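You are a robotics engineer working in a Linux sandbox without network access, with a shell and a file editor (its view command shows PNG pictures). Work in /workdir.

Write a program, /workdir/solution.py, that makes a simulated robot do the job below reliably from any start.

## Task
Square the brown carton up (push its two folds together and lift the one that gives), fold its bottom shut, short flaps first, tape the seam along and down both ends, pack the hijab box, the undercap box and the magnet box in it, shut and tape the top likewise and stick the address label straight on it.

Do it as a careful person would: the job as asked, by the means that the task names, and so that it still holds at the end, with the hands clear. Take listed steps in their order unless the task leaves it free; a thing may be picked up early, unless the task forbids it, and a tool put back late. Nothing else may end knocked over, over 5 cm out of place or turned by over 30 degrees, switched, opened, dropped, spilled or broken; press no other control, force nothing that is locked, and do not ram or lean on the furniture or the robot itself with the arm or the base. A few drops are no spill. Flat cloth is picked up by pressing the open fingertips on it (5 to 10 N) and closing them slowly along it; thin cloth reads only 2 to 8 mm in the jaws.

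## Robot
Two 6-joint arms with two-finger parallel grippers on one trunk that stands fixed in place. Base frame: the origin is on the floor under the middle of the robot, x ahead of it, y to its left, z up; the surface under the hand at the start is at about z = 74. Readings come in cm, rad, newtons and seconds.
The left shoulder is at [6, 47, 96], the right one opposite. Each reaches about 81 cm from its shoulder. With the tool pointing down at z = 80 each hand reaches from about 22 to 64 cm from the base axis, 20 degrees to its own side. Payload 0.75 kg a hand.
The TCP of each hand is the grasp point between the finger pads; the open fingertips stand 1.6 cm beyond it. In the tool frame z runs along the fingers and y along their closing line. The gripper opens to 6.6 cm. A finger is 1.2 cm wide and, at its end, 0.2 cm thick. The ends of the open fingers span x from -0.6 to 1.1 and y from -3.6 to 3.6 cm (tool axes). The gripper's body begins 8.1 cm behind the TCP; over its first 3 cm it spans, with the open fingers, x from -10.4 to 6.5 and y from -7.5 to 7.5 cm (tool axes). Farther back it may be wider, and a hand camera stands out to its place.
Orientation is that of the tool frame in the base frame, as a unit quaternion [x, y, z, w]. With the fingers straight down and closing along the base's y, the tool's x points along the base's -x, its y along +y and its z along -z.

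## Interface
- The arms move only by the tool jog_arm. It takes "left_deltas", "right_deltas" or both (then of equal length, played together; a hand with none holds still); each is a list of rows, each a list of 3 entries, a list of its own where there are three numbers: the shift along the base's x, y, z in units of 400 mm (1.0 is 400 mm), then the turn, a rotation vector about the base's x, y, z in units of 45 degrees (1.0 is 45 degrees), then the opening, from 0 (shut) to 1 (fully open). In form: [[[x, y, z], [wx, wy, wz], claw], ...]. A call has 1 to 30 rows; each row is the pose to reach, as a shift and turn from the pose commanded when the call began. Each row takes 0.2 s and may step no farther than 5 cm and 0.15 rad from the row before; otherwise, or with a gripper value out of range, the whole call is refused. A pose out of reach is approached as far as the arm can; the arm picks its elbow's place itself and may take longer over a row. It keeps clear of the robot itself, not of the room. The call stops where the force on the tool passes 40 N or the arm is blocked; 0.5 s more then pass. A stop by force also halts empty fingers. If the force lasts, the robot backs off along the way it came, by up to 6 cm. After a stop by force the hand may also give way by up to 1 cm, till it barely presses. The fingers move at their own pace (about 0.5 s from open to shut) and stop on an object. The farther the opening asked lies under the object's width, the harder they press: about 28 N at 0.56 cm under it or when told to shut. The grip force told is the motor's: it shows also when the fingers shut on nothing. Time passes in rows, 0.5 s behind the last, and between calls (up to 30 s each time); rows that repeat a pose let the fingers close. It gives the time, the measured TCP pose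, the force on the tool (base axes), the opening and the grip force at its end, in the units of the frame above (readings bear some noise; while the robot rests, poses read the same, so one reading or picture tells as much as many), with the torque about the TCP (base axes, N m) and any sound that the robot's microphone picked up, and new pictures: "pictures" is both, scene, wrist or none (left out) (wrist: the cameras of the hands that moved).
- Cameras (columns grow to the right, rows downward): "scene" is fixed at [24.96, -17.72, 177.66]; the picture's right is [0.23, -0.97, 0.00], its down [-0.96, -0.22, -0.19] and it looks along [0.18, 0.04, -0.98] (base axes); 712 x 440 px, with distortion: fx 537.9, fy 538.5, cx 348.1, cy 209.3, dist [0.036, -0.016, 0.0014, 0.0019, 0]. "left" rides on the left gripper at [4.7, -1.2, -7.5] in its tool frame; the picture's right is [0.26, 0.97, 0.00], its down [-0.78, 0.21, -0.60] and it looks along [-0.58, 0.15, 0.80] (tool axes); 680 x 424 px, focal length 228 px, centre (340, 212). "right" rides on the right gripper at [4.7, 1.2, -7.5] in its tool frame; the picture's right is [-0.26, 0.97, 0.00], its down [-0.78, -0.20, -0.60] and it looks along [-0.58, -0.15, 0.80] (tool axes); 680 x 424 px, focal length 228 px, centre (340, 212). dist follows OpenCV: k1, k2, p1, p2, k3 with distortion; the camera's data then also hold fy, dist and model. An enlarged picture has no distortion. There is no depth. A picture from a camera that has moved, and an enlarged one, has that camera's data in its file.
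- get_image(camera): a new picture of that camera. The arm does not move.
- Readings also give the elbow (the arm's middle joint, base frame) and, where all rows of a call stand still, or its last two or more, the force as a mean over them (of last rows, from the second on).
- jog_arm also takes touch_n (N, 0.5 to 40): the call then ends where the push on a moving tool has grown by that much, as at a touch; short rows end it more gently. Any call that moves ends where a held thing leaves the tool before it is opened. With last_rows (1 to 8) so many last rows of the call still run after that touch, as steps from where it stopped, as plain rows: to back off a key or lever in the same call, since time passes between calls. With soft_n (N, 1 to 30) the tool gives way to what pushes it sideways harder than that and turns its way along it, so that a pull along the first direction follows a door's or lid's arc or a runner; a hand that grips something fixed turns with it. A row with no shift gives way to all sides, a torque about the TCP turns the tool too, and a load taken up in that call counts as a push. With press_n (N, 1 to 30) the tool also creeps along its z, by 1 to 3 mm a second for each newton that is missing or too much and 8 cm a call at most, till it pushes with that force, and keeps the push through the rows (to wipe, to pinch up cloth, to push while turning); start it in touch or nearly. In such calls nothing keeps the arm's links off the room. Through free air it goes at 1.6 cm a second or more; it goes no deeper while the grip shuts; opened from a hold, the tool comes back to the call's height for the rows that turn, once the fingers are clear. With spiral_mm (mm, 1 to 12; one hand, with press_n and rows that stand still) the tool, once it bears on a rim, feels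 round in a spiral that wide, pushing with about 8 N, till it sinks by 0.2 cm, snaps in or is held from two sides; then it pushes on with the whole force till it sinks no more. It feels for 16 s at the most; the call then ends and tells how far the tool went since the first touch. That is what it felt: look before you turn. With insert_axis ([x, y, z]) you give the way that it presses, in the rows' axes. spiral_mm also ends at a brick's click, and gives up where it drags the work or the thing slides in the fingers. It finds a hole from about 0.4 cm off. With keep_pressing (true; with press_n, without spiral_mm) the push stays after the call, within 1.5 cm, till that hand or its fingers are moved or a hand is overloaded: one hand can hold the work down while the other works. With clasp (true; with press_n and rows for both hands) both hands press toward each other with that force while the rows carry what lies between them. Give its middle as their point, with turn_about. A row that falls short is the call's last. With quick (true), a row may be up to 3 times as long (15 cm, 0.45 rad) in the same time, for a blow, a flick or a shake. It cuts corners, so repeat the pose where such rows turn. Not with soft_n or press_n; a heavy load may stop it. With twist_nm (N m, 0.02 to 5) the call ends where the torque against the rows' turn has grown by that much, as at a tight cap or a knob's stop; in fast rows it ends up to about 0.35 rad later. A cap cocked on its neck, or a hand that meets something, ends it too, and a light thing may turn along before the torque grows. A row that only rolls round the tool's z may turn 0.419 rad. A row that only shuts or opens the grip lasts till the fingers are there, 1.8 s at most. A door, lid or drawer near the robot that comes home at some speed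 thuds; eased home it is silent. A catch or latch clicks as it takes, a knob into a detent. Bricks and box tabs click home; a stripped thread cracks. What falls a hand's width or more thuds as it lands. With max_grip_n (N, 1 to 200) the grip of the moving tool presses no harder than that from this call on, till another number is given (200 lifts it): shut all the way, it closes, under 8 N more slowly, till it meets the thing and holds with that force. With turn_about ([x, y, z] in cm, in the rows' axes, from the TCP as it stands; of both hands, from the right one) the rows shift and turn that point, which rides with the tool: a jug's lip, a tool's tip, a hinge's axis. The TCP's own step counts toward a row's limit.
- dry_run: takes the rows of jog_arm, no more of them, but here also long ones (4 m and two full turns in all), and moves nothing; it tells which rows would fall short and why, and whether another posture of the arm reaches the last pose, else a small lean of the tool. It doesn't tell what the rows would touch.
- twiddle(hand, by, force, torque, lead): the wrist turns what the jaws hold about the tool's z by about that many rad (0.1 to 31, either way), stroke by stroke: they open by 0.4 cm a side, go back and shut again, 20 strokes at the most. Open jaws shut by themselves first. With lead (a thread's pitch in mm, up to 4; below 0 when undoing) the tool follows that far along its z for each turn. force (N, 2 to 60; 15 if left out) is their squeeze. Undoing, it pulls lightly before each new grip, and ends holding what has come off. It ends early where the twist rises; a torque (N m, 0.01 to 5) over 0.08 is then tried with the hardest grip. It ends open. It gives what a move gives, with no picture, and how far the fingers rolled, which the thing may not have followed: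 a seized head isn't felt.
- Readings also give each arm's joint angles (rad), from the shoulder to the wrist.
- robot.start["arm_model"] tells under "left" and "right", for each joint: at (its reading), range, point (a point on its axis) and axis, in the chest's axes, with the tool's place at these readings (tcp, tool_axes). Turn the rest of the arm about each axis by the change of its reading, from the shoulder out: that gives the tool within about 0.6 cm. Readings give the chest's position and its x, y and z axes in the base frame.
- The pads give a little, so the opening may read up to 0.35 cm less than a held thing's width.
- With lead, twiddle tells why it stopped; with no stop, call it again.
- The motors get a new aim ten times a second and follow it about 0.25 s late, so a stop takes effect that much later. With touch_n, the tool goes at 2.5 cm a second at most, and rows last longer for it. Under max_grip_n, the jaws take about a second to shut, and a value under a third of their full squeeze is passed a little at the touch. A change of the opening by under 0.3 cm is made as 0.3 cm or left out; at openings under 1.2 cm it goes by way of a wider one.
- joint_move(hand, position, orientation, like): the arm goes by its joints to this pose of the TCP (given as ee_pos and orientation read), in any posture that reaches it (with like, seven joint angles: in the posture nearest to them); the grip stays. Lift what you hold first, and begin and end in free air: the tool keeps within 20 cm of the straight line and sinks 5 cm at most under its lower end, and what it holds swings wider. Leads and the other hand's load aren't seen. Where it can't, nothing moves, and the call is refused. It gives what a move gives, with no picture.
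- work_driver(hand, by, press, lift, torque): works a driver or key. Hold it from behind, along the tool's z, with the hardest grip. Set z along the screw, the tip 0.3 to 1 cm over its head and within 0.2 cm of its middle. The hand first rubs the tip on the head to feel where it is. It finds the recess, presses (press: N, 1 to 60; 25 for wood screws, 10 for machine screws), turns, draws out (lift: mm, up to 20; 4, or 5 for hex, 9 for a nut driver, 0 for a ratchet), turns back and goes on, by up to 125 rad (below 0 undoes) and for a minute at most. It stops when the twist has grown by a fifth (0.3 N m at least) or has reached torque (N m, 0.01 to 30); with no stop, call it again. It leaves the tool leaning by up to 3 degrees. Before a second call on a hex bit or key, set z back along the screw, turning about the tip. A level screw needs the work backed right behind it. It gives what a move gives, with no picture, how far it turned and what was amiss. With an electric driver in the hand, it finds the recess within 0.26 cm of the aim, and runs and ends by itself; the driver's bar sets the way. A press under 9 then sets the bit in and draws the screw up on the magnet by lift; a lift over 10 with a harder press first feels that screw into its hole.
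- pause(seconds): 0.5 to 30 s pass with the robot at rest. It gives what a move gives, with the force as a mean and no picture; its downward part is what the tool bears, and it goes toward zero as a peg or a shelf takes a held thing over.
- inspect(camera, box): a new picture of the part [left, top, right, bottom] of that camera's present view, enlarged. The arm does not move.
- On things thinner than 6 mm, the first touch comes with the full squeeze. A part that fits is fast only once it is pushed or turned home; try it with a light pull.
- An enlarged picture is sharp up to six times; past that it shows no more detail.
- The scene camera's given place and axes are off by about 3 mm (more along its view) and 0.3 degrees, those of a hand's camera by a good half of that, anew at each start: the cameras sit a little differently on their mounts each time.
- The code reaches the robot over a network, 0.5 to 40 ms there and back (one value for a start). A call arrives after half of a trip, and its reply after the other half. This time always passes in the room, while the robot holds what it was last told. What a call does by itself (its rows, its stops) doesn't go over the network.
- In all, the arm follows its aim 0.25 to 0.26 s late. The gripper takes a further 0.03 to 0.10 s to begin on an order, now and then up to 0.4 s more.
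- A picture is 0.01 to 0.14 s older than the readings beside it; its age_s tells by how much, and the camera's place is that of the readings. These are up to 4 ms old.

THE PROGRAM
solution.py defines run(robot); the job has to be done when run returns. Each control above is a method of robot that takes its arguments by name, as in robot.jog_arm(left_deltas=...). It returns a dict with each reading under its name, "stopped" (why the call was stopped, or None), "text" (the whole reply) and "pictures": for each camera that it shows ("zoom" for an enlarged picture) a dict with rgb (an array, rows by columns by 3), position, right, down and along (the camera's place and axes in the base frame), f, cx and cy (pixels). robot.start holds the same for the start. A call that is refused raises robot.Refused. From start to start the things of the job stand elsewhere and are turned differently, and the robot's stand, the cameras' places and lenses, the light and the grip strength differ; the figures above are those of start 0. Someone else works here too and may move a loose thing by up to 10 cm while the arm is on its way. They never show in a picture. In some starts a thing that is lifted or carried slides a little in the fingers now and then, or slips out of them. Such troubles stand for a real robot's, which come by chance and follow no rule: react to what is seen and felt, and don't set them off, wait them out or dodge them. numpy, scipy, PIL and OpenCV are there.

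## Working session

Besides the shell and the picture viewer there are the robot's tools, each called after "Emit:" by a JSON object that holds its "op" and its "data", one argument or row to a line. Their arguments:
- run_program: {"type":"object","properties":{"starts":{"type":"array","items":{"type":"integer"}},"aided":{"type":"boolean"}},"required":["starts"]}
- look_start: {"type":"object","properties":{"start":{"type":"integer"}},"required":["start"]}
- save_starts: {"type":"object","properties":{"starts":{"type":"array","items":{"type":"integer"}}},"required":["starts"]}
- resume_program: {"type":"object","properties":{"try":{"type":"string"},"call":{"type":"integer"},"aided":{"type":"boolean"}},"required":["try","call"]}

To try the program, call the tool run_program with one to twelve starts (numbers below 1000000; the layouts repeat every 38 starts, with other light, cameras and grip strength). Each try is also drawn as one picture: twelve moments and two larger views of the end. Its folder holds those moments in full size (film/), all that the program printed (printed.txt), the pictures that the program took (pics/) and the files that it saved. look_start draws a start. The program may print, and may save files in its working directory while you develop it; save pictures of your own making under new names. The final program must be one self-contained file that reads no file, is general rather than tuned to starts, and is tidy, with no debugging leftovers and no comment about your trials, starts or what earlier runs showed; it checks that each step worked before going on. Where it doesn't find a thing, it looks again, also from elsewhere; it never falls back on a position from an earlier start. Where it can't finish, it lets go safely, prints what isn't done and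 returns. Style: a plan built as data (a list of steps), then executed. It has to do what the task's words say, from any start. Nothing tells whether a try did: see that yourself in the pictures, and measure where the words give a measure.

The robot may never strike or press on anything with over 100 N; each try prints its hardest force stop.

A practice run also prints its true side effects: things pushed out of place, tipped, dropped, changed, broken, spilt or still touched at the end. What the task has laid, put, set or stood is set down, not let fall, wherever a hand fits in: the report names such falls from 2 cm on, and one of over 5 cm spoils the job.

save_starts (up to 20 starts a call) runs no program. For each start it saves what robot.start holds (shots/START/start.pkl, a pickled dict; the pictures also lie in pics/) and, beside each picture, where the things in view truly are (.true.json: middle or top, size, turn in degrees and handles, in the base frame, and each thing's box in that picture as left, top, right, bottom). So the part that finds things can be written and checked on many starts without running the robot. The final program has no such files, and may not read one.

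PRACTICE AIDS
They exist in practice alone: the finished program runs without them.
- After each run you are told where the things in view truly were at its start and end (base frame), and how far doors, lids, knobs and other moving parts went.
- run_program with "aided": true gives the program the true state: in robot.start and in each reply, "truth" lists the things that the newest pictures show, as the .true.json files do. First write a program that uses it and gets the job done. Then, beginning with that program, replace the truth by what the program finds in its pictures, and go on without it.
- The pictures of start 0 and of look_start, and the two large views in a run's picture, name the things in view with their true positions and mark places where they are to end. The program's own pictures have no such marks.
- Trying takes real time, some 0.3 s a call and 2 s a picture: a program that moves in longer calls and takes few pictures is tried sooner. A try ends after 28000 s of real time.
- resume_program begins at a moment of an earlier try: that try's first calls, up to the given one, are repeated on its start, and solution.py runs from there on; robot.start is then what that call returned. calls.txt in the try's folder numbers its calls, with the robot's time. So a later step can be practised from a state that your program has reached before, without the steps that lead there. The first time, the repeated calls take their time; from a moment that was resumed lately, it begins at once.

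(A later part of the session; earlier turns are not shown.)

```bash
cd /workdir; ls -R runs/003_start15; head -c 1500 runs/003_start15/printed.txt; cat runs/003_start15/calls.txt; python3 -c "
from PIL import Image
import glob
fs=sorted(glob.glob('runs/003_start15/pics/*zoom*.png'))
print(fs)
W=Image.new('RGB',(712*3,712*2))
for i,f in enumerate(fs[:6]):
    im=Image.open(f); print(im.size); W.paste(im,((i%3)*712,(i//3)*712))
W.save('v/a.png')
"
```

```text
runs/003_start15:
calls.txt
film
film.png
pics
printed.txt
solution.py

runs/003_start15/film:
00_0s.png
01_0s.png
02_0s.png
03_0s.png
04_0s.png
05_0s.png
06_0s.png
07_0s.png
08_0s.png
09_0s.png
10_0s.png
11_0s.png

runs/003_start15/pics:
000_left.json
000_left.png
000_right.json
000_right.png
000_scene.json
000_scene.png
001_zoom.json
001_zoom.png
002_zoom.json
002_zoom.png
003_zoom.json
003_zoom.png
004_zoom.json
004_zoom.png
005_zoom.json
005_zoom.png
006_zoom.json
006_zoom.png
007_zoom.json
007_zoom.png
/workdir/runs/003_start15 solution.py ['.link', 'solution.py', 'printed.txt', 'pics'] 3.13.15 (main, Aug  5 2026, 12:25:43) [GCC 15.3.0]
['Refused', 'start']
[{'name': 'hijab box', 'centre': [44.4, 4.9, 75.9], 'size': [13.5, 5.5, 3.8], 'yaw': 1.0, 'tilt': 0, 'foot_top_z': [74.0, 77.8]}, {'name': 'brown carton inside', 'top': [44.5, -10.5, 81.8], 'size': [20.8, 13.8], 'yaw': -90.0}, {'name': 'undercap box', 'centre': [62.8, 6.3, 75.7], 'size': [10.0, 5.0, 3.4], 'yaw': 146.0, 'tilt': 0, 'foot_top_z': [74.0, 77.4]}, {'name': 'magnet box', 'centre': [48.5, 26.1, 75.3], 'size': [6.5, 4.5, 2.6], 'yaw': -59.0, 'tilt': 0, 'foot_top_z': [74.0, 76.6]}, {'name': 'address label', 'centre': [61.0, 19.0, 81.5], 'size': [7.6, 11.4, 0.0], 'yaw': -90.0, 'tilt': 0, 'foot_top_z': [81.4, 81.6]}, {'name': 'rung bracket', 'centre': [37.5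, 35.5, 76.1], 'size': [1.6, 2.6, 4.2], 'yaw': -94.0, 'tilt': 0, 'foot_top_z': [74.0, 78.2]}, {'name': 'rung bracket', 'centre': [43.3, 35.5, 76.1], 'size': [1.6, 2.6, 4.2], 'yaw': -90.0, 'tilt': 0, 'foot_top_z': [74.0, 78.2]}, {'name': 'brown carton back bottom flap', 'centre': [40.1, -25.5, 75.1], 'handles': [[37.1, -29.1, 75.1]], 'moves': 'turns', 'axis': [0.0, -1.0, 0.0], 'pivot': [43.9, -25.5, 75.1], 'now': 0.0, 'shut_open': [90.0, 0.0]}, {'name': 'brown carton front bottom flap', 'centre': [40.1, -10.5, 74.2], 'handles': [[37.1, -6.9, 74.2]], 'moves': 'turns', 'axis': [0.0, 1.0, 0.0], 'pivot': [43.9, -10.5, 74.2], 'now': 0.0, 'shut_open': [90.0, 0.0]}, {'name1 0.1 s inspect
2 0.1 s inspect
3 0.1 s inspect
4 0.1 s inspect
5 0.2 s inspect
6 0.2 s inspect
7 0.2 s inspect
['runs/003_start15/pics/001_zoom.png', 'runs/003_start15/pics/002_zoom.png', 'runs/003_start15/pics/003_zoom.png', 'runs/003_start15/pics/004_zoom.png', 'runs/003_start15/pics/005_zoom.png', 'runs/003_start15/pics/006_zoom.png', 'runs/003_start15/pics/007_zoom.png']
(712, 443)
(712, 443)
(712, 443)
(712, 443)
(712, 443)
(712, 443)
```

View /workdir/v/a.png

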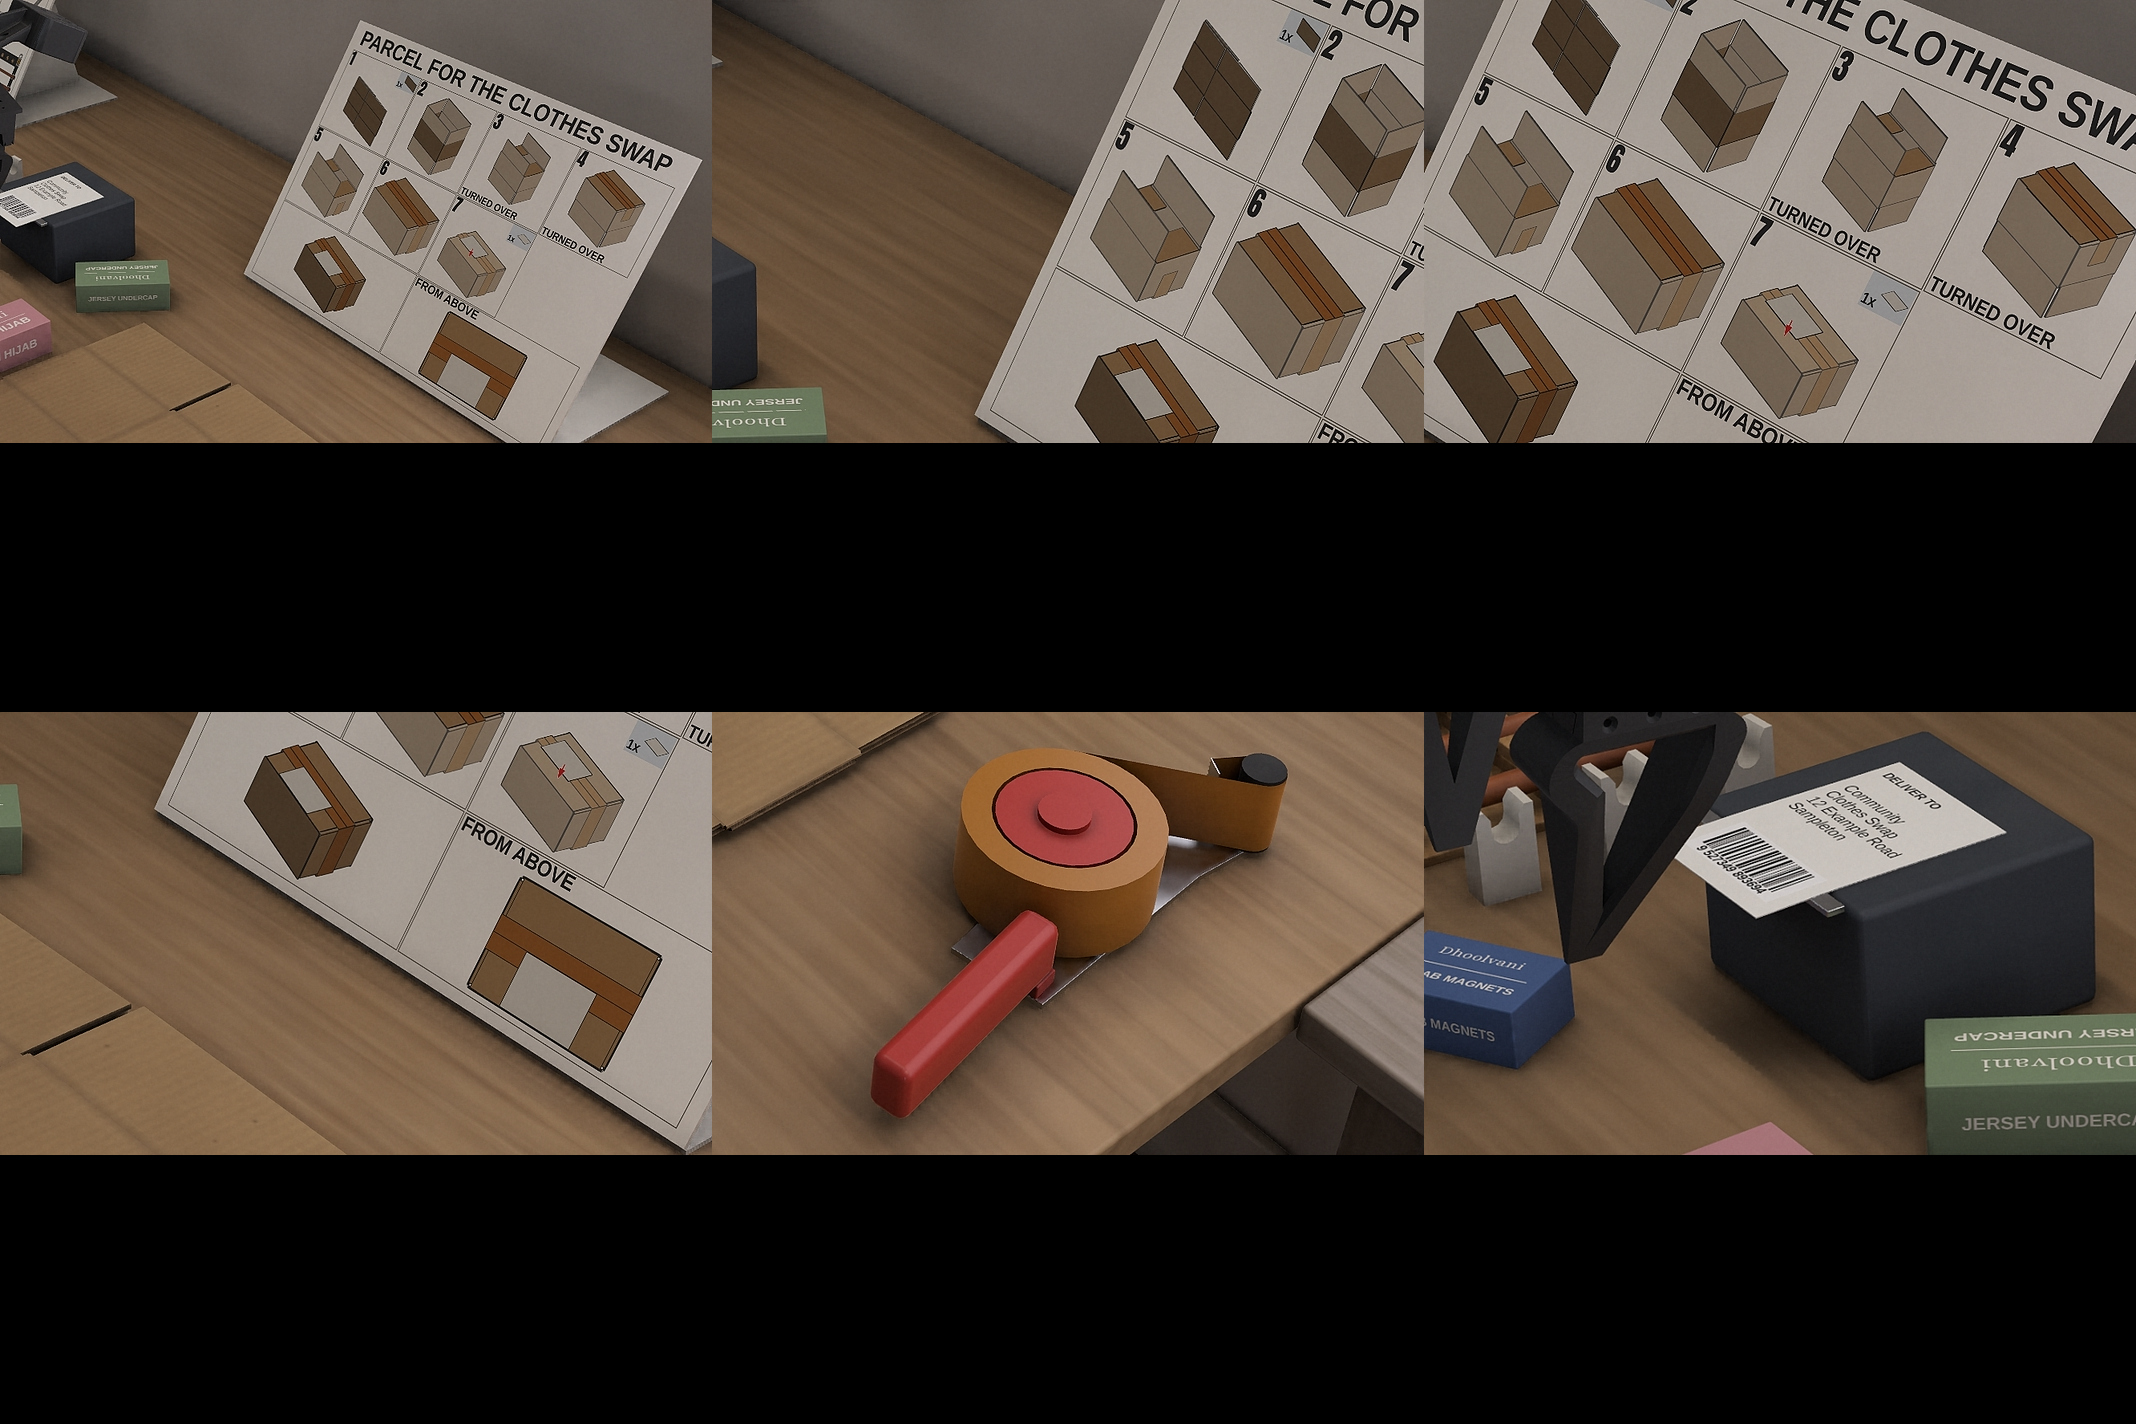

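```bash
mkdir -p /workdir/dev; cd /workdir; cat > dev/lib0.py <<'EOF'
import time, math, json
import numpy as np, cv2
from scipy.spatial.transform import Rotation as Rot, Slerp
np.set_printoptions(precision=2, suppress=True, linewidth=160)
X,Y,Z=np.eye(3)
def unit(v):
    v=np.asarray(v,float); return v/np.linalg.norm(v)
def rot(axis,deg): return Rot.from_rotvec(unit(axis)*math.radians(deg)).as_matrix()
def rv(R): return Rot.from_matrix(R).as_rotvec()
def frame(z,y):
    z=unit(z); y=np.asarray(y,float); y=unit(y-z*(y@z)); return np.column_stack([np.cross(y,z),y,z])
DOWN=frame(-Z,Y)
def V(*a): return np.array(a,float)

class Rob:
    def __init__(s,robot,cmd=None):
        s.r=robot; s.last=robot.start; s.cmd={}; s.grip={}
        for h in('left','right'):
            s.cmd[h]=s.pose(h); s.grip[h]=1.0 if s.last[h+'_opening']>6.4 else 0.0
        s.t0=time.time()
    def pose(s,h):
        return V(*s.last[h+'_ee_pos']),Rot.from_quat(s.last[h+'_orientation']).as_matrix()
    def force(s,h): return V(*s.last[h+'_contact_force'])
    def play(s,paths,speed=3.0,turn=0.12,hold=0,verbose=True,**kw):
        """paths: hand -> list of (p,R,grip); all the same length; None keeps."""
        cur={h:(s.cmd[h][0],s.cmd[h][1],s.grip[h]) for h in paths}
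        rows={h:[] for h in paths}
        n=len(next(iter(paths.values())))
        for i in range(n):
            tgt={}
            k=1
            for h in paths:
                w=list(paths[h][i])+[None]*3
                p=cur[h][0] if w[0] is None else V(*w[0]); R=cur[h][1] if w[1] is None else w[1]; g=cur[h][2] if w[2] is None else w[2]
                tgt[h]=(p,R,g)
                k=max(k,math.ceil(np.linalg.norm(p-cur[h][0])/speed-1e-6),math.ceil(np.linalg.norm(rv(R@cur[h][1].T))/turn-1e-6))
            for h in paths:
                p0,R0,g0=cur[h]; p,R,g=tgt[h]; d=rv(R@R0.T)
                for j in range(1,k+1):
                    rows[h].append((p0+(p-p0)*j/k,Rot.from_rotvec(d*j/k).as_matrix()@R0,g))
            cur=tgt
        for h in paths: rows[h]+= [rows[h][-1]]*hold
        N=len(next(iter(rows.values())))
        i=0
        while i<N:
            j=min(N,i+30)
            while any(np.linalg.norm(rv(rows[h][m][1]@s.cmd[h][1].T))>3.0 for h in paths for m in range(i,j)): j-=1
            a={h+'_deltas':[[list((p-s.cmd[h][0])/40),list(rv(R@s.cmd[h][1].T)/(math.pi/4)),float(g)] for p,R,g in rows[h][i:j]] for h in paths}
            t=time.time()
            s.last=s.r.jog_arm(**a,**kw)
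            for h in paths:
                s.cmd[h]=rows[h][j-1][:2]; s.grip[h]=rows[h][j-1][2]
            if s.last['stopped']:
                for h in paths: s.cmd[h]=s.pose(h)
            if verbose: s.report(paths,time.time()-t)
            if s.last['stopped']: return False
            i=j
        return True
    def report(s,hands,dt=0):
        for h in hands:
            p,R=s.pose(h)
            print(f"t={s.last['time']:.1f} ({dt:.1f}s) {h[0]} p={p} e={p-s.cmd[h][0]} eR={np.degrees(rv(R@s.cmd[h][1].T)).round(1)} F={s.force(h).round(1)} op={s.last[h+'_opening']}", s.last['stopped'] or '', extra(s.last))
    def go(s,h,p=None,R=None,g=None,**kw): return s.play({h:[(p,R,g)]},**kw)
    def save(s,name='cmd.json'):
        json.dump({h:[s.cmd[h][0].tolist(),s.cmd[h][1].tolist(),s.grip[h]] for h in s.cmd},open(name,'w'))
    def load(s,name):
        d=json.load(open(name))
        for h in d: s.cmd[h]=(V(*d[h][0]),np.array(d[h][1])); s.grip[h]=d[h][2]
    def zoom(s,cam,pt,half):
        """zoom picture round a world point"""
        c=s.cams[cam] if hasattr(s,'cams') else None
KNOWN=('time','left_','right_','chest')
def extra(r):
    return ' | '.join(l for l in r['text'].split('\n') if l and not l.startswith(KNOWN))
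def project(c,P):
    d=np.atleast_2d(P)-c['position']; z=d@c['along']; x=d@c['right']/z; y=d@c['down']/z
    if 'dist' in c:
        k1,k2,p1,p2,k3=c['dist']; r2=x*x+y*y; g=1+k1*r2+k2*r2**2+k3*r2**3
        x,y=x*g+2*p1*x*y+p2*(r2+2*x*x), y*g+p1*(r2+2*y*y)+2*p2*x*y
    return np.stack([c['cx']+c['f']*x,c['cy']+c.get('fy',c['f'])*y],-1)
def zoom_scene(robot,cam,pt,half):
    u,v=project(cam,V(*pt))[0]; r=cam['f']*half/((V(*pt)-cam['position'])@cam['along'])
    H,W=440,712
    box=[max(0,u-r*1.6),max(0,v-r),min(W,u+r*1.6),min(H,v+r)]
    return robot.inspect(camera='scene',box=[int(b) for b in box])
def truth(r,pre='brown'):
    for t in r.get('truth') or []:
        if pre in t['name']: print('   ',t['name'],{k:v for k,v in t.items() if k in('centre','yaw','tilt','now','top','foot_top_z')})
EOF
cat > solution.py <<'EOF'
import sys; sys.path.insert(0,'/workdir/dev')
from lib0 import *
def run(robot):
    b=Rob(robot); cam=robot.start['pictures']['scene']
    b.play({'right':[((30,-60,105),DOWN)],'left':[((30,35,105),DOWN)]})
    print(b.last['text'])
    r=robot.get_image(camera='scene'); print(r.keys()); print(r['text']); truth(r,'')
    b.go('right',(48,-52,92),DOWN,pictures='wrist')
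    truth(b.last,'tape')
    r=robot.inspect(camera='right',box=[200,100,480,280]); 
    b.go('right',(60,-48,88),DOWN,pictures='wrist')
    r=robot.inspect(camera='right',box=[200,60,480,240]); 
    b.go('right',(58,-38,86),rot(Z,-80)@DOWN,pictures='wrist')
    r=robot.inspect(camera='right',box=[200,100,480,280]); 
    b.go('right',(58,-38,100),rot(Z,-80)@DOWN)
    b.go('right',(30,-30,105),DOWN)
    zoom_scene(robot,cam,(52,-50,77),12)
    zoom_scene(robot,cam,(63,-48,79),4)
    b.save()
EOF
```

```text
(no output)
```

Emit:
{"op": "run_program", "data": {
  "starts": [33],
  "aided": true
}}

```text
start 33: the program ran to its end; ended at 15 s after 12 calls; force stops 0; side effects: none; picture: runs/004_start33/film.png
truly, at the start (base frame, cm): brown carton middle [44.0, -10.5, 74.2], turned -90.0 degrees; hijab box middle [36.2, 6.2, 75.9], turned 179.0 degrees; brown carton inside top [39.5, -10.5, 81.8], turned -90.0 degrees; undercap box middle [36.0, 16.8, 75.7], turned -3.0 degrees; magnet box middle [47.8, 5.0, 75.3], turned 88.0 degrees; address label middle [56.0, 19.0, 81.5], turned -90.0 degrees; label feeder middle [58.6, 19.0, 77.7], turned -90.0 degrees; brown carton left wall middle [44.0, -7.0, 74.8], turned to 2.0 degrees (shut 90.0, open 0.0); brown carton left bottom flap middle [35.5, -7.0, 74.8], turned to 0.0 degrees (shut 90.0, open 0.0); rung bracket middle [38.3, 35.5, 76.1], turned -90.0 degrees; rung bracket middle [44.1, 35.5, 76.1], turned -86.0 degrees; rung bracket middle [32.5, 35.5, 76.1], turned -94.0 degrees; brown carton left top flap middle [52.5, -7.0, 74.8], turned to 0.0 degrees (shut 90.0, open 0.0); brown carton front bottom flap middle [35.1, -10.5, 74.2], turned to 0.0 degrees (shut 90.0, open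 0.0); rung bracket middle [49.9, 35.5, 76.1], turned -94.0 degrees; brown carton front top flap middle [52.9, -10.5, 74.2], turned to 0.0 degrees (shut 90.0, open 0.0)
truly, at the end (base frame, cm): brown carton middle [44.0, -10.5, 74.2], turned -90.0 degrees; hijab box middle [36.2, 6.2, 75.9], turned 179.0 degrees; brown carton inside top [39.5, -10.5, 81.8], turned -90.0 degrees; undercap box middle [36.0, 16.8, 75.7], turned -3.0 degrees; magnet box middle [47.8, 5.0, 75.3], turned 88.0 degrees; address label middle [56.0, 19.0, 81.5], turned -90.0 degrees; rung bracket middle [32.5, 35.5, 76.1], turned -94.0 degrees; rung bracket middle [38.3, 35.5, 76.1], turned -90.0 degrees; brown carton back bottom flap middle [35.1, -25.5, 75.1], turned to 0.0 degrees (shut 90.0, open 0.0); rung bracket middle [44.1, 35.5, 76.1], turned -86.0 degrees; brown carton back wall middle [44.0, -25.5, 75.1], turned to 178.0 degrees (shut 90.0, open 0.0); rung middle [46.5, 40.7, 75.9], turned 0.0 degrees; rung middle [46.5, 45.5, 75.9], turned 0.0 degrees; rung bracket middle [49.9, 35.5, 76.1], turned -94.0 degrees; rung rest middle [46.5, 45.5, 75.0], turned -90.0 degrees; brown carton front bottom flap middle [35.1, -10.5, 74.2], turned to 0.0 degrees (shut 90.0, open 0.0)
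truly, parts that move: brown carton left wall turns from 90 (shut) to 0 (open) degrees: 2 at the start, 2 to 2 on the way, 2 at the end; brown carton left bottom flap turns from 90 (shut) to 0 (open) degrees: 0 at the start, 0 to 0 on the way, 0 at the end; brown carton left top flap turns from 90 (shut) to 0 (open) degrees: 0 at the start, 0 to 0 on the way, 0 at the end; brown carton front bottom flap turns from 90 (shut) to 0 (open) degrees: 0 at the start, 0 to 0 on the way, 0 at the end; brown carton front top flap turns from 90 (shut) to 0 (open) degrees: 0 at the start, 0 to 0 on the way, 0 at the end; brown carton right wall turns from 90 (shut) to 0 (open) degrees: 2 at the start, 2 to 2 on the way, 2 at the end; brown carton right top flap turns from 90 (shut) to 0 (open) degrees: -0 at the start, -0 to -0 on the way, -0 at the end; brown carton back wall turns from 90 (shut) to 0 (open) degrees: 178 at the start, 178 to 178 on the way, 178 at the end
n {'centre': [44.0, -10.5, 74.2], 'yaw': -90.0, 'tilt': 0, 'foot_top_z': [74.0, 74.3]}
    hijab box {'centre': [36.2, 6.2, 75.9], 'yaw': 179.0, 'tilt': 0, 'foot_top_z': [74.0, 77.8]}
    brown carton inside {'top': [39.5, -10.5, 81.8], 'yaw': -90.0}
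    undercap box {'centre': [36.0, 16.8, 75.7], 'yaw': -3.0, 'tilt': 0, 'foot_top_z': [74.0, 77.4]}
    magnet box {'centre': [47.8, 5.0, 75.3], 'yaw': 88.0, 'tilt': 0, 'foot_top_z': [74.0, 76.6]}
    address label {'centre': [56.0, 19.0, 81.5], 'yaw': -90.0, 'tilt': 0, 'foot_top_z': [81.4, 81.6]}
    rung bracket {'centre': [32.5, 35.5, 76.1], 'yaw': -94.0, 'tilt': 0, 'foot_top_z': [74.0, 78.2]}
    rung bracket {'centre': [38.3, 35.5, 76.1], 'yaw': -90.0, 'tilt': 0, 'foot_top_z': [74.0, 78.2]}
    rung bracket {'centre': [44.1, 35.5, 76.1], 'yaw': -86.0, 'tilt': 0, 'foot_top_z': [74.0, 78.2]}
    rung {'centre': [46.5, 40.7, 75.9], 'yaw': 0.0, 'tilt': 0, 'foot_top_z': [75.0, 76.8]}
    rung {'centre': [46.5, 45.5, 75.9], 'yaw': 0.0, 'tilt': 0, 'foot_top_z': [75.0, 76.8]}
    rung bracket {'centre': [49.9, 35.5, 76.1], 'yaw': -94.0, 'tilt': 0, 'foot_top_z': [74.0, 78.2]}
    red tape gun {'centre': [47.4, -51.6, 76.9], 'yaw': 10.0, 'tilt': 0, 'foot_top_z': [74.0, 79.8]}
    rung rest {'centre': [46.5, 45.5, 75.0], 'yaw': -90.0, 'tilt': 0, 'foot_top_z': [74.0, 76.0]}
    rung {'centre': [46.5, 50.3, 75.9], 'yaw': 0.0, 'tilt': 0, 'foot_top_z': [75.0, 76.8]}
    rung bracket {'centre': [55.7, 35.5, 76.1], 'yaw': -90.0, 'tilt': 0, 'foot_top_z': [74.0, 78.2]}
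t=6.1 (1.0s) r p=[ 47.35 -51.96  92.15] e=[-0.65  0.04  0.15] eR=[1.  0.7 0.3] F=[-10.8   1.6   0.7] op=6.61  right joints allow a turn about the tool's z of: [3.142, -2.793]
    red tape gun {'centre': [47.4, -51.6, 76.9], 'yaw': 10.0, 'tilt': 0, 'foot_top_z': [74.0, 79.8]}
t=7.7 (0.8s) r p=[ 59.34 -48.    87.91] e=[-0.66  0.   -0.09] eR=[0.9 0.5 0.3] F=[-17.4  -0.3  -0.5] op=6.61  right joints allow a turn about the tool's z of: [2.967, -2.967]
t=10.7 (1.2s) r p=[ 57.55 -38.06  85.07] e=[-0.45 -0.06 -0.93] eR=[-0.6  1.2  0.4] F=[12.3  2.2 -2.2] op=6.61  right joints allow a turn about the tool's z of: [1.396, -4.538]
t=12.2 (0.4s) r p=[ 57.9  -38.02  99.06] e=[-0.1  -0.02 -0.94] eR=[-0.7  1.   0.2] F=[-7.6 -1.7 -4.8] op=6.61  right joints allow a turn about the tool's z of: [1.396, -4.538]
t=15.2 (0.7s) r p=[ 30.32 -29.95 105.13] e=[0.32 0.05 0.13] eR=[ 0.5  0.2 -0.2] F=[8.5 5.9 2.9] op=6.61  right joints allow a turn about the tool's z of: [2.443, -3.665]
```

```bash
cd /workdir; cat > dev/mont.py <<'EOF'
#!/usr/bin/env python3
"""mont.py RUN [cols] [scale] [pattern|a:b ...] -> v/a.png"""
import sys,glob,os
from PIL import Image, ImageDraw
run=sys.argv[1]
ds=sorted(glob.glob('/workdir/runs/*'))
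d=ds[-1] if run=='last' else [x for x in ds if os.path.basename(x).startswith(run)][0]
cols=int(sys.argv[2]) if len(sys.argv)>2 else 3
sc=float(sys.argv[3]) if len(sys.argv)>3 else 1
fs=[f for f in sorted(glob.glob(d+'/pics/*.png')) if not os.path.basename(f).startswith('000')]
if len(sys.argv)>4:
    o=[]
    for a in sys.argv[4:]:
        if ':' in a: o+=fs[slice(*[int(x) if x else None for x in a.split(':')])]
        elif a.lstrip('-').isdigit(): o.append(fs[int(a)])
        else: o+=sorted(glob.glob(d+'/'+a))
    fs=o
w,h=int(712*sc),int(443*sc)
W=Image.new('RGB',(w*cols,h*((len(fs)+cols-1)//cols)))
for i,f in enumerate(fs):
    im=Image.open(f).convert('RGB'); k=min(w/im.width,h/im.height); im=im.resize((int(im.width*k),int(im.height*k)),Image.LANCZOS)
    ImageDraw.Draw(im).text((3,3),os.path.basename(f),fill=(255,255,0)); W.paste(im,((i%cols)*w,(i//cols)*h))
W.save('/workdir/v/a.png'); print(d,len(fs))
EOF
chmod +x dev/mont.py; dev/mont.py last 3; head -c 2500 runs/004_start33/printed.txt
```

```text
/workdir/runs/004_start33 9
t=4.0 (1.1s) r p=[ 29.63 -59.8  105.25] e=[-0.37  0.2   0.25] eR=[1.3 0.5 0. ] F=[-7.4  3.4 -3.3] op=6.61  left joints allow a turn about the tool's z of: [3.491, -2.443] | right joints allow a turn about the tool's z of: [3.491, -2.443]
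t=4.0 (1.1s) l p=[ 30.26  34.76 105.5 ] e=[ 0.26 -0.24  0.5 ] eR=[-0.2  0.1  0.1] F=[ 8.  -4.1  3.2] op=6.61  left joints allow a turn about the tool's z of: [3.491, -2.443] | right joints allow a turn about the tool's z of: [3.491, -2.443]
time: 4.0
left_ee_pos: [30.26, 34.76, 105.5]
left_orientation: [-0.001, 1.0, -0.002, -0.001]
left_contact_force: [8.0, -4.1, 3.2]
left_moment: [-0.03, -0.28, 0.03]
left_opening: 6.61
left_gripper_force: 0.0
left_joint angles: [0.464, -0.288, 0.0, 1.892, 0.003, 1.538, 0.466]
left_elbow: [3.5, 48.33, 126.48]
right_ee_pos: [29.63, -59.8, 105.25]
right_orientation: [0.0, 1.0, 0.011, -0.004]
right_contact_force: [-7.4, 3.4, -3.3]
right_moment: [0.03, 0.31, 0.0]
right_opening: 6.61
right_gripper_force: 0.0
right_joint angles: [-0.508, -0.284, 0.0, 1.897, 0.014, 1.548, -0.508]
right_elbow: [3.61, -45.69, 126.49]
left joints allow a turn about the tool's z of: [3.491, -2.443]
right joints allow a turn about the tool's z of: [3.491, -2.443]
chest position: [-0.0, -0.02, 96.01]
chest axes: [[1.0, 0.0, 0.0], [0.0, 1.0, 0.0], [0.0, 0.0, 1.0]]
dict_keys(['stopped', 'text', 'taken', 'truth', 'pictures'])
taken
    brown carton {'centre': [44.0, -10.5, 74.2], 'yaw': -90.0, 'tilt': 0, 'foot_top_z': [74.0, 74.3]}
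    hijab box {'centre': [36.2, 6.2, 75.9], 'yaw': 179.0, 'tilt': 0, 'foot_top_z': [74.0, 77.8]}
    brown carton inside {'top': [39.5, -10.5, 81.8], 'yaw': -90.0}
    undercap box {'centre': [36.0, 16.8, 75.7], 'yaw': -3.0, 'tilt': 0, 'foot_top_z': [74.0, 77.4]}
    magnet box {'centre': [47.8, 5.0, 75.3], 'yaw': 88.0, 'tilt': 0, 'foot_top_z': [74.0, 76.6]}
    address label {'centre': [56.0, 19.0, 81.5], 'yaw': -90.0, 'tilt': 0, 'foot_top_z': [81.4, 81.6]}
    rung bracket {'centre': [32.5, 35.5, 76.1], 'yaw': -94.0, 'tilt': 0, 'foot_top_z': [74.0, 78.2]}
    rung bracket {'centre': [38.3, 35.5, 76.1], 'yaw': -90.0, 'tilt': 0, 'foot_top_z': [74.0, 78.2]}
    rung bracket {'centre': [44.1, 35.5, 76.1], 'yaw': -86.0, 'tilt': 0, 'foot_top_z': [74.0, 78.2]}
    rung {'centre': [46.5, 40.7, 75.9], 'yaw': 0.0, 'tilt': 0, 'foot_top_z': [75.0, 76.8]}
    rung {'centre': [46.5, 45.5, 75.9], 'yaw': 0.0, 'tilt': 0, 'foot_top_z': [75.0, 76.8]}
    rung bracket {'centre': [49.9, 35.5, 76.1], 'yaw': -94.0,
```

View /workdir/v/a.png

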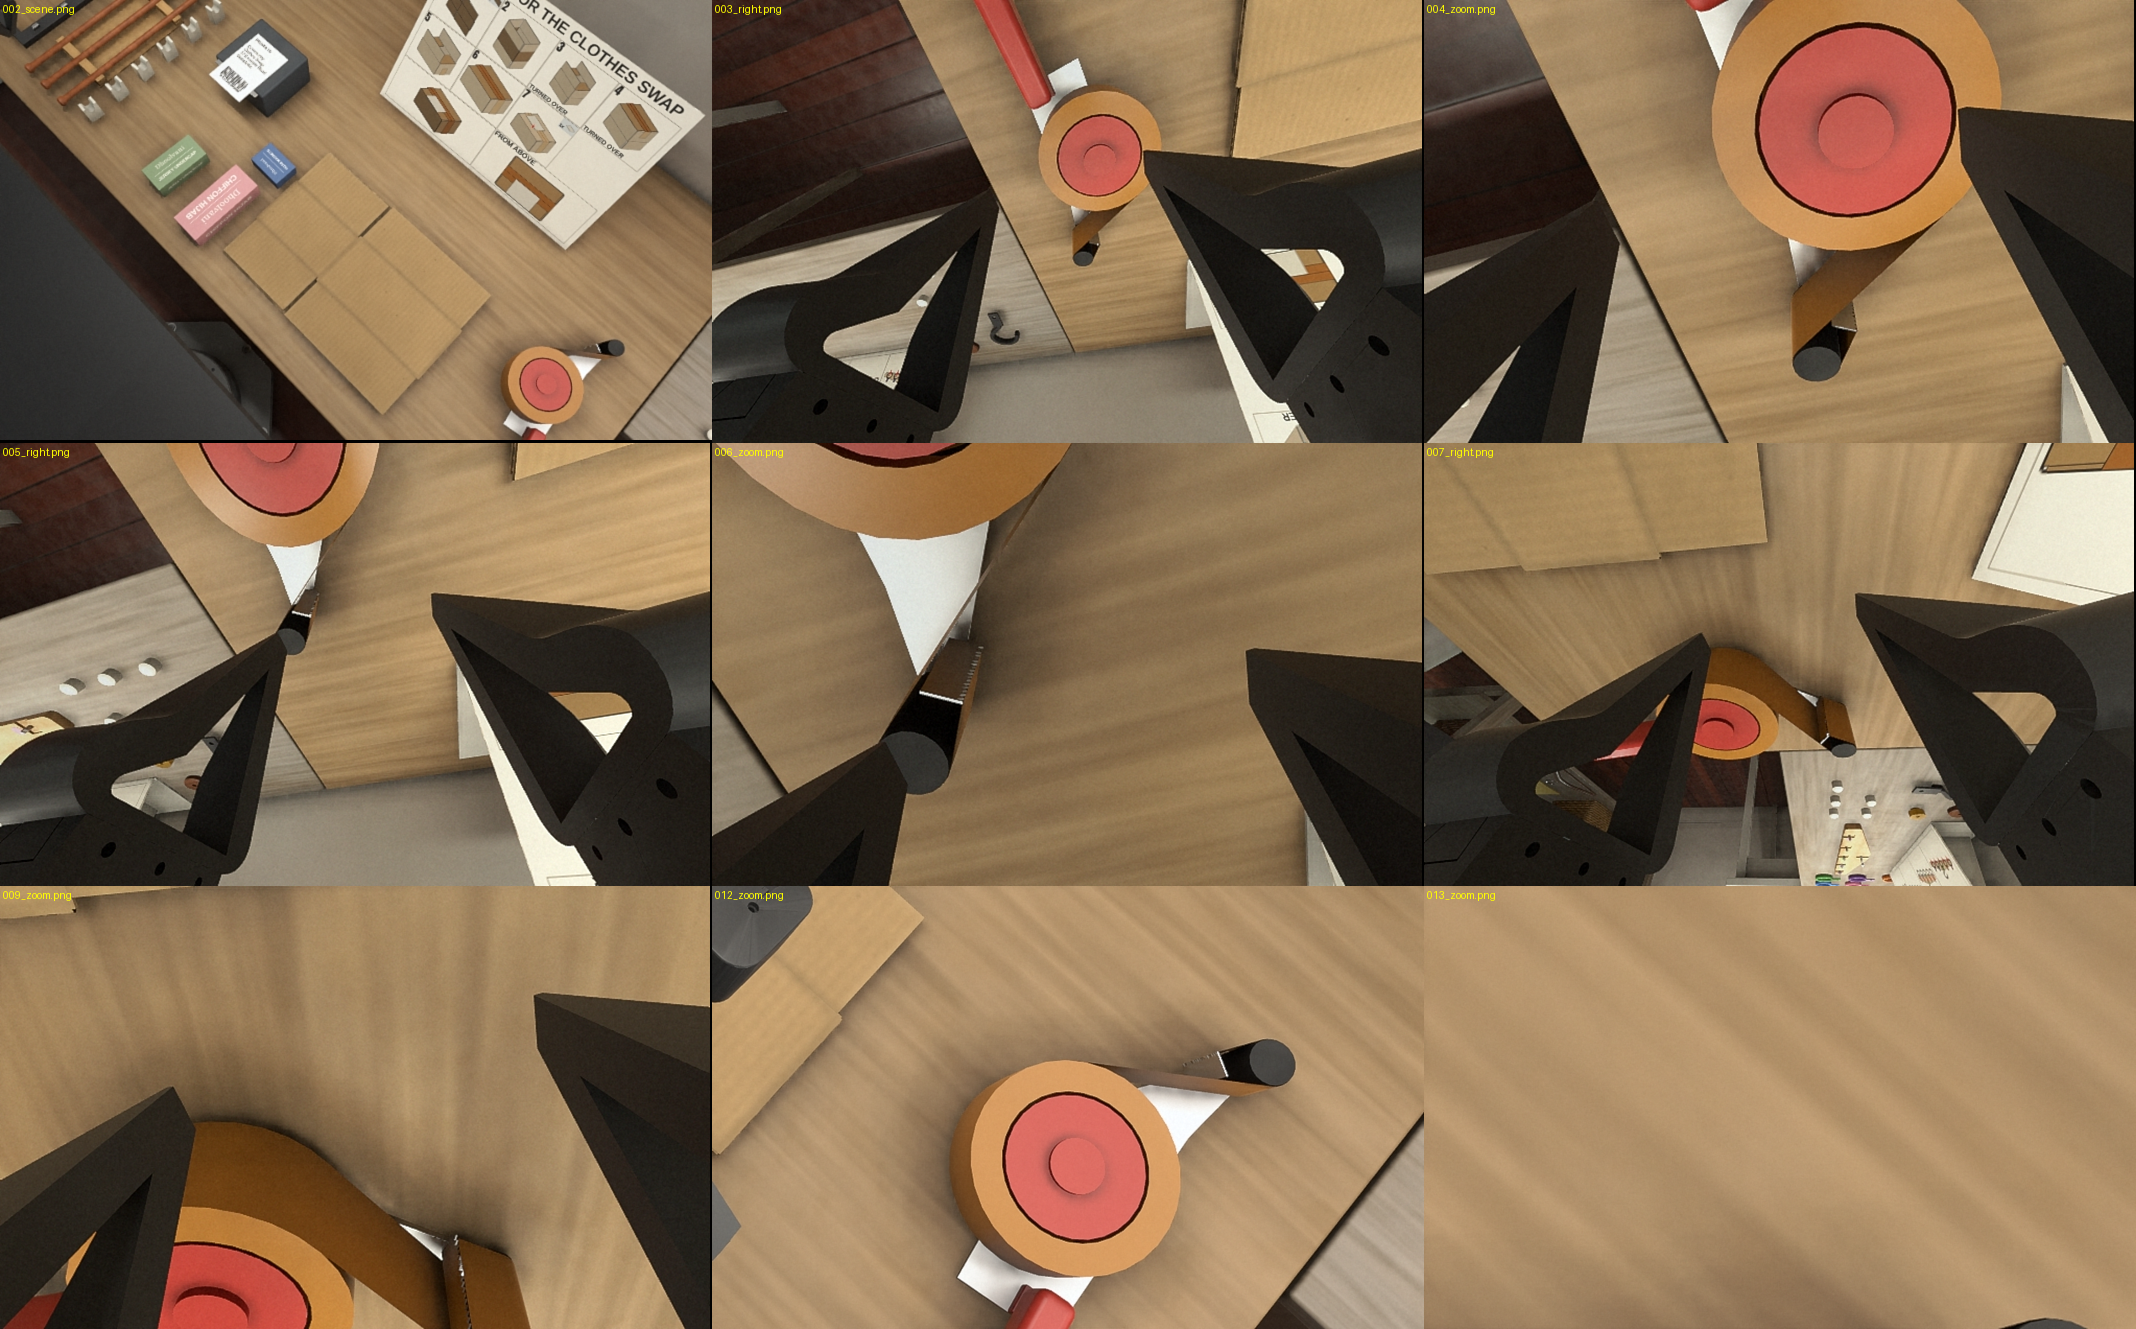

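View /workdir/runs/004_start33/film.png

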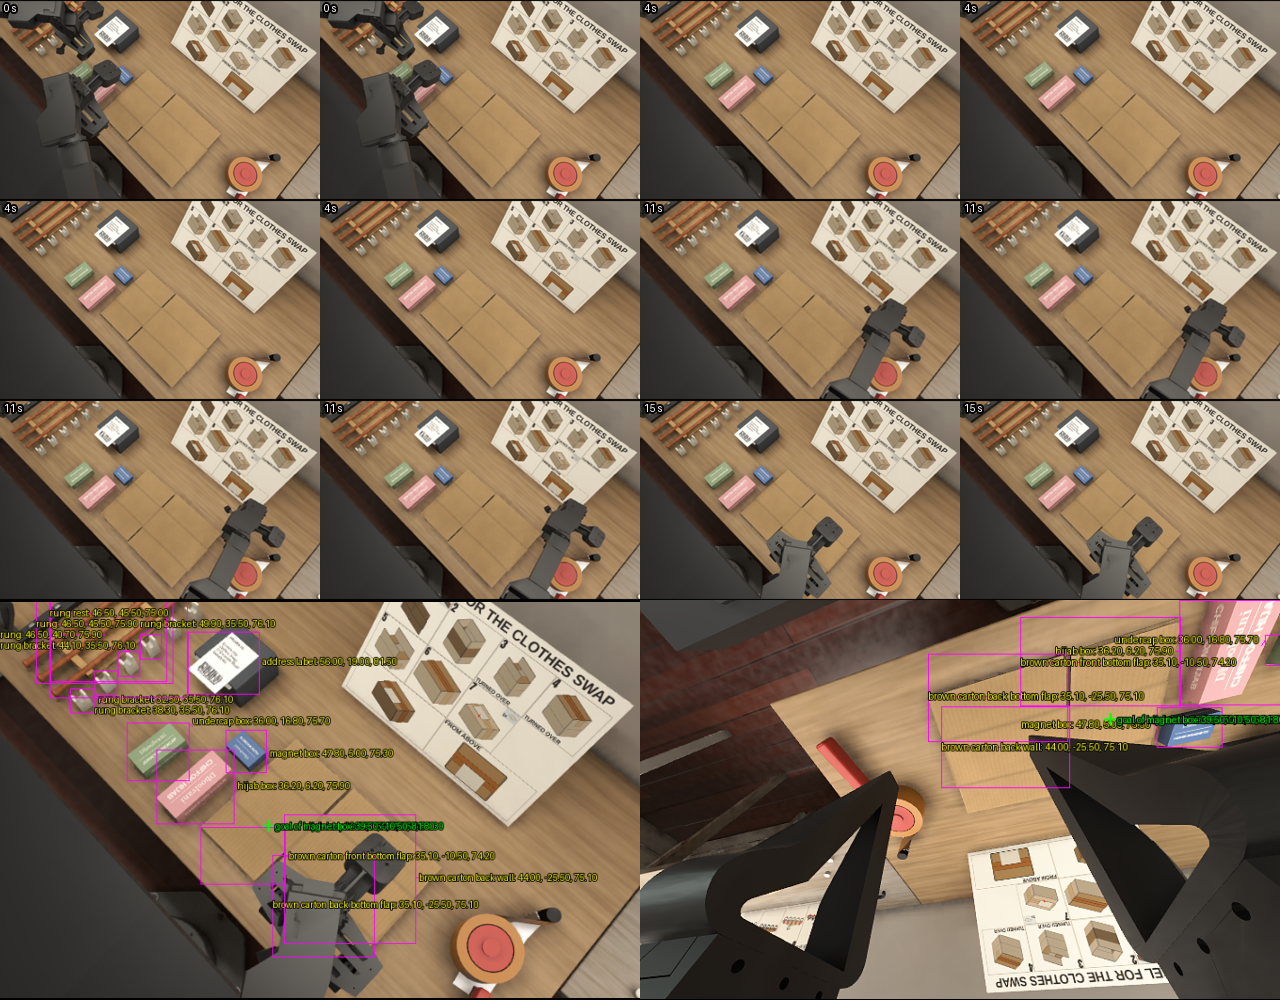

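```bash
cd /workdir; cat > dev/kin.py <<'EOF'
import math, numpy as np
SH={'left':np.array([6,47,96.]),'right':np.array([6,-47,96.])}
L1=math.hypot(30,6); A1=math.atan2(6,30); L2=30.0; L3=20.0
def Rz(a): c,s=math.cos(a),math.sin(a); return np.array([[c,-s,0],[s,c,0],[0,0,1]])
def Ry(a): c,s=math.cos(a),math.sin(a); return np.array([[c,0,s],[0,1,0],[-s,0,c]])
def Rx(a): c,s=math.cos(a),math.sin(a); return np.array([[1,0,0],[0,c,-s],[0,s,c]])
if __name__=='__main__':
    import pickle
    from scipy.spatial.transform import Rotation as Rot
    s=pickle.load(open('/workdir/shots/0/start.pkl','rb'))
    np.set_printoptions(precision=3,suppress=True)
    for h in('left','right'):
        m=s['arm_model'][h]
        def fk(q):
            R=np.eye(3); t=np.zeros(3); pts=[]
            for i in range(7):
                pts.append(R@np.array(m['point'][i])+t)
                Ri=Rot.from_rotvec(np.array(m['axis'][i])*(q[i]-m['at'][i])).as_matrix(); p=np.array(m['point'][i])
                t=t+R@(p-Ri@p); R=R@Ri
            return np.array(pts),R@np.array(m['tcp'])+t,R@np.array(m['tool_axes']).T
        for q in ([0]*7,[0,0,0,math.pi/2,0,0,0],[0,0,0,math.pi/2,0.3,0,0],[0,0,0,math.pi/2,0,0,0.3],[0,0,0,math.pi/2,0,0.3,0]):
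            P,t,R=fk(q); print(h,q); print(P[3:].tolist() and P[3:].ravel(),t,R.T.ravel())
EOF
python3 dev/kin.py
cat > solution.py <<'EOF'
import sys; sys.path.insert(0,'/workdir/dev')
from lib0 import *
def walls(r):
    print('    ',[(t['name'][13:],t.get('now',t.get('centre'))) for t in r.get('truth') or [] if 'brown' in t['name'] and 'inside' not in t['name']])
def run(robot):
    b=Rob(robot); cam=robot.start['pictures']['scene']
    yaw=-78; u=V(math.cos(math.radians(yaw)),math.sin(math.radians(yaw)),0); n=np.cross(Z,u)  # u: A->B, n: away from robot
    c=V(46,-6.6,74); A=c-11*u; B=c+11*u; C=B+15*u
    def tool(d,tilt):  # fingers lean toward d, closing line horizontal
        z=-Z*math.cos(math.radians(tilt))+d*math.sin(math.radians(tilt)); return z
    zl=tool(u,20); RL=frame(zl,n)
    zr=tool(-u,35); RR=frame(zr,-n)
    tip=lambda p,R: p-1.6*R[:,2]
    b.play({'left':[(tip(A-2*u+14*Z,RL),RL,0.6)],'right':[(tip(C+2*u+14*Z,RR),RR,0.6)]})
    b.play({'left':[(tip(A-2*u+3*Z,RL),RL)],'right':[(tip(C+2*u+3*Z,RR),RR)]},pictures='both')
    for dz in (2,1.5,1,0.5,0,-0.5,-1):
        b.play({'left':[(tip(A-2*u+dz*Z,RL),RL)],'right':[(tip(C+2*u+dz*Z,RR),RR)]})
    b.play({'left':[(tip(A-0*u+0.3*Z,RL),RL)],'right':[(tip(C+0*u+0.3*Z,RR),RR)]},speed=1,pictures='both'); walls(b.last)
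    b.play({'right':[(tip(C-1.5*u+0.3*Z,RR),RR)]},speed=0.5,pictures='both'); walls(b.last)
    arc=lambda a,r=13.5: B+0.5*Z+r*(u*math.cos(math.radians(a))+Z*math.sin(math.radians(a)))
    for a0,a1 in((0,20),(20,50),(50,90)):
        b.play({'right':[(tip(arc(a),RR),RR) for a in range(a0+5,a1+1,5)]},pictures='scene'); walls(b.last)
    b.play({'right':[(tip(arc(90)+6*u,RR),RR)]},pictures='scene'); walls(b.last)
    b.last=robot.pause(seconds=5); walls(robot.get_image(camera='scene'))
    b.save()
EOF
```

```text
left [0, 0, 0, 0, 0, 0, 0]
[11.956 46.998 30.002 11.961 47.001 50.    11.96  47.    60.004 11.964
 46.998 70.475] [11.958 47.002 79.977] [ 1.    -0.001  0.001  0.001  1.     0.    -0.001  0.     1.   ]
left [0, 0, 0, 1.5707963267948966, 0, 0, 0]
[11.956 46.998 30.002 31.954 47.003 29.996 41.958 47.002 29.998 52.429
 47.001 29.994] [61.93  47.005 30.   ] [ 0.001 -0.001 -1.    -0.     1.    -0.001  1.     0.     0.001]
left [0, 0, 0, 1.5707963267948966, 0.3, 0, 0]
[11.956 46.998 30.002 31.954 47.003 29.996 41.958 47.003 29.998 52.429
 47.001 29.995] [61.93  47.007 30.   ] [ 0.001 -0.296 -0.955 -0.     0.955 -0.296  1.     0.     0.001]
left [0, 0, 0, 1.5707963267948966, 0, 0, 0.3]
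[11.956 46.998 30.002 31.954 47.003 29.996 41.958 47.002 29.998 52.429
 47.001 29.994] [61.93  47.007 29.999] [ 0.001 -0.296 -0.955 -0.     0.955 -0.296  1.     0.     0.001]
left [0, 0, 0, 1.5707963267948966, 0, 0.3, 0]
[11.956 46.998 30.002 31.954 47.003 29.996 41.958 47.002 29.998 51.96
 47.    26.9  ] [61.039 47.005 24.098] [-0.295 -0.001 -0.956 -0.     1.    -0.001  0.956  0.    -0.295]
right [0, 0, 0, 0, 0, 0, 0]
[ 11.949 -47.001  30.002  11.95  -47.002  50.009  11.952 -47.001  60.007
  11.955 -46.997  70.478] [ 11.941 -46.997  79.979] [ 1.     0.001  0.001 -0.001  1.     0.    -0.001  0.     1.   ]
right [0, 0, 0, 1.5707963267948966, 0, 0, 0]
[ 11.949 -47.001  30.002  31.956 -47.003  30.001  41.955 -47.002  30.
  52.426 -46.998  29.997] [ 61.926 -46.997  30.011] [ 0.001  0.001 -1.     0.     1.     0.001  1.    -0.     0.001]
right [0, 0, 0, 1.5707963267948966, 0.3, 0, 0]
[ 11.949 -47.001  30.002  31.956 -47.003  30.001  41.955 -47.001  30.
  52.426 -46.997  29.999] [ 61.926 -47.     30.013] [ 0.001  0.296 -0.955  0.     0.955  0.296  1.    -0.     0.001]
right [0, 0, 0, 1.5707963267948966, 0, 0, 0.3]
[ 11.949 -47.001  30.002  31.956 -47.003  30.001  41.955 -47.002  30.
  52.426 -46.998  29.997] [ 61.926 -47.002  30.011] [ 0.001  0.296 -0.955  0.     0.955  0.296  1.    -0.     0.001]
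right [0, 0, 0, 1.5707963267948966, 0, 0.3, 0]
[ 11.949 -47.001  30.002  31.956 -47.003  30.001  41.955 -47.002  30.
  51.957 -46.998  26.903] [ 61.038 -46.998  24.109] [-0.295  0.001 -0.956  0.     1.     0.001  0.956 -0.    -0.295]
```

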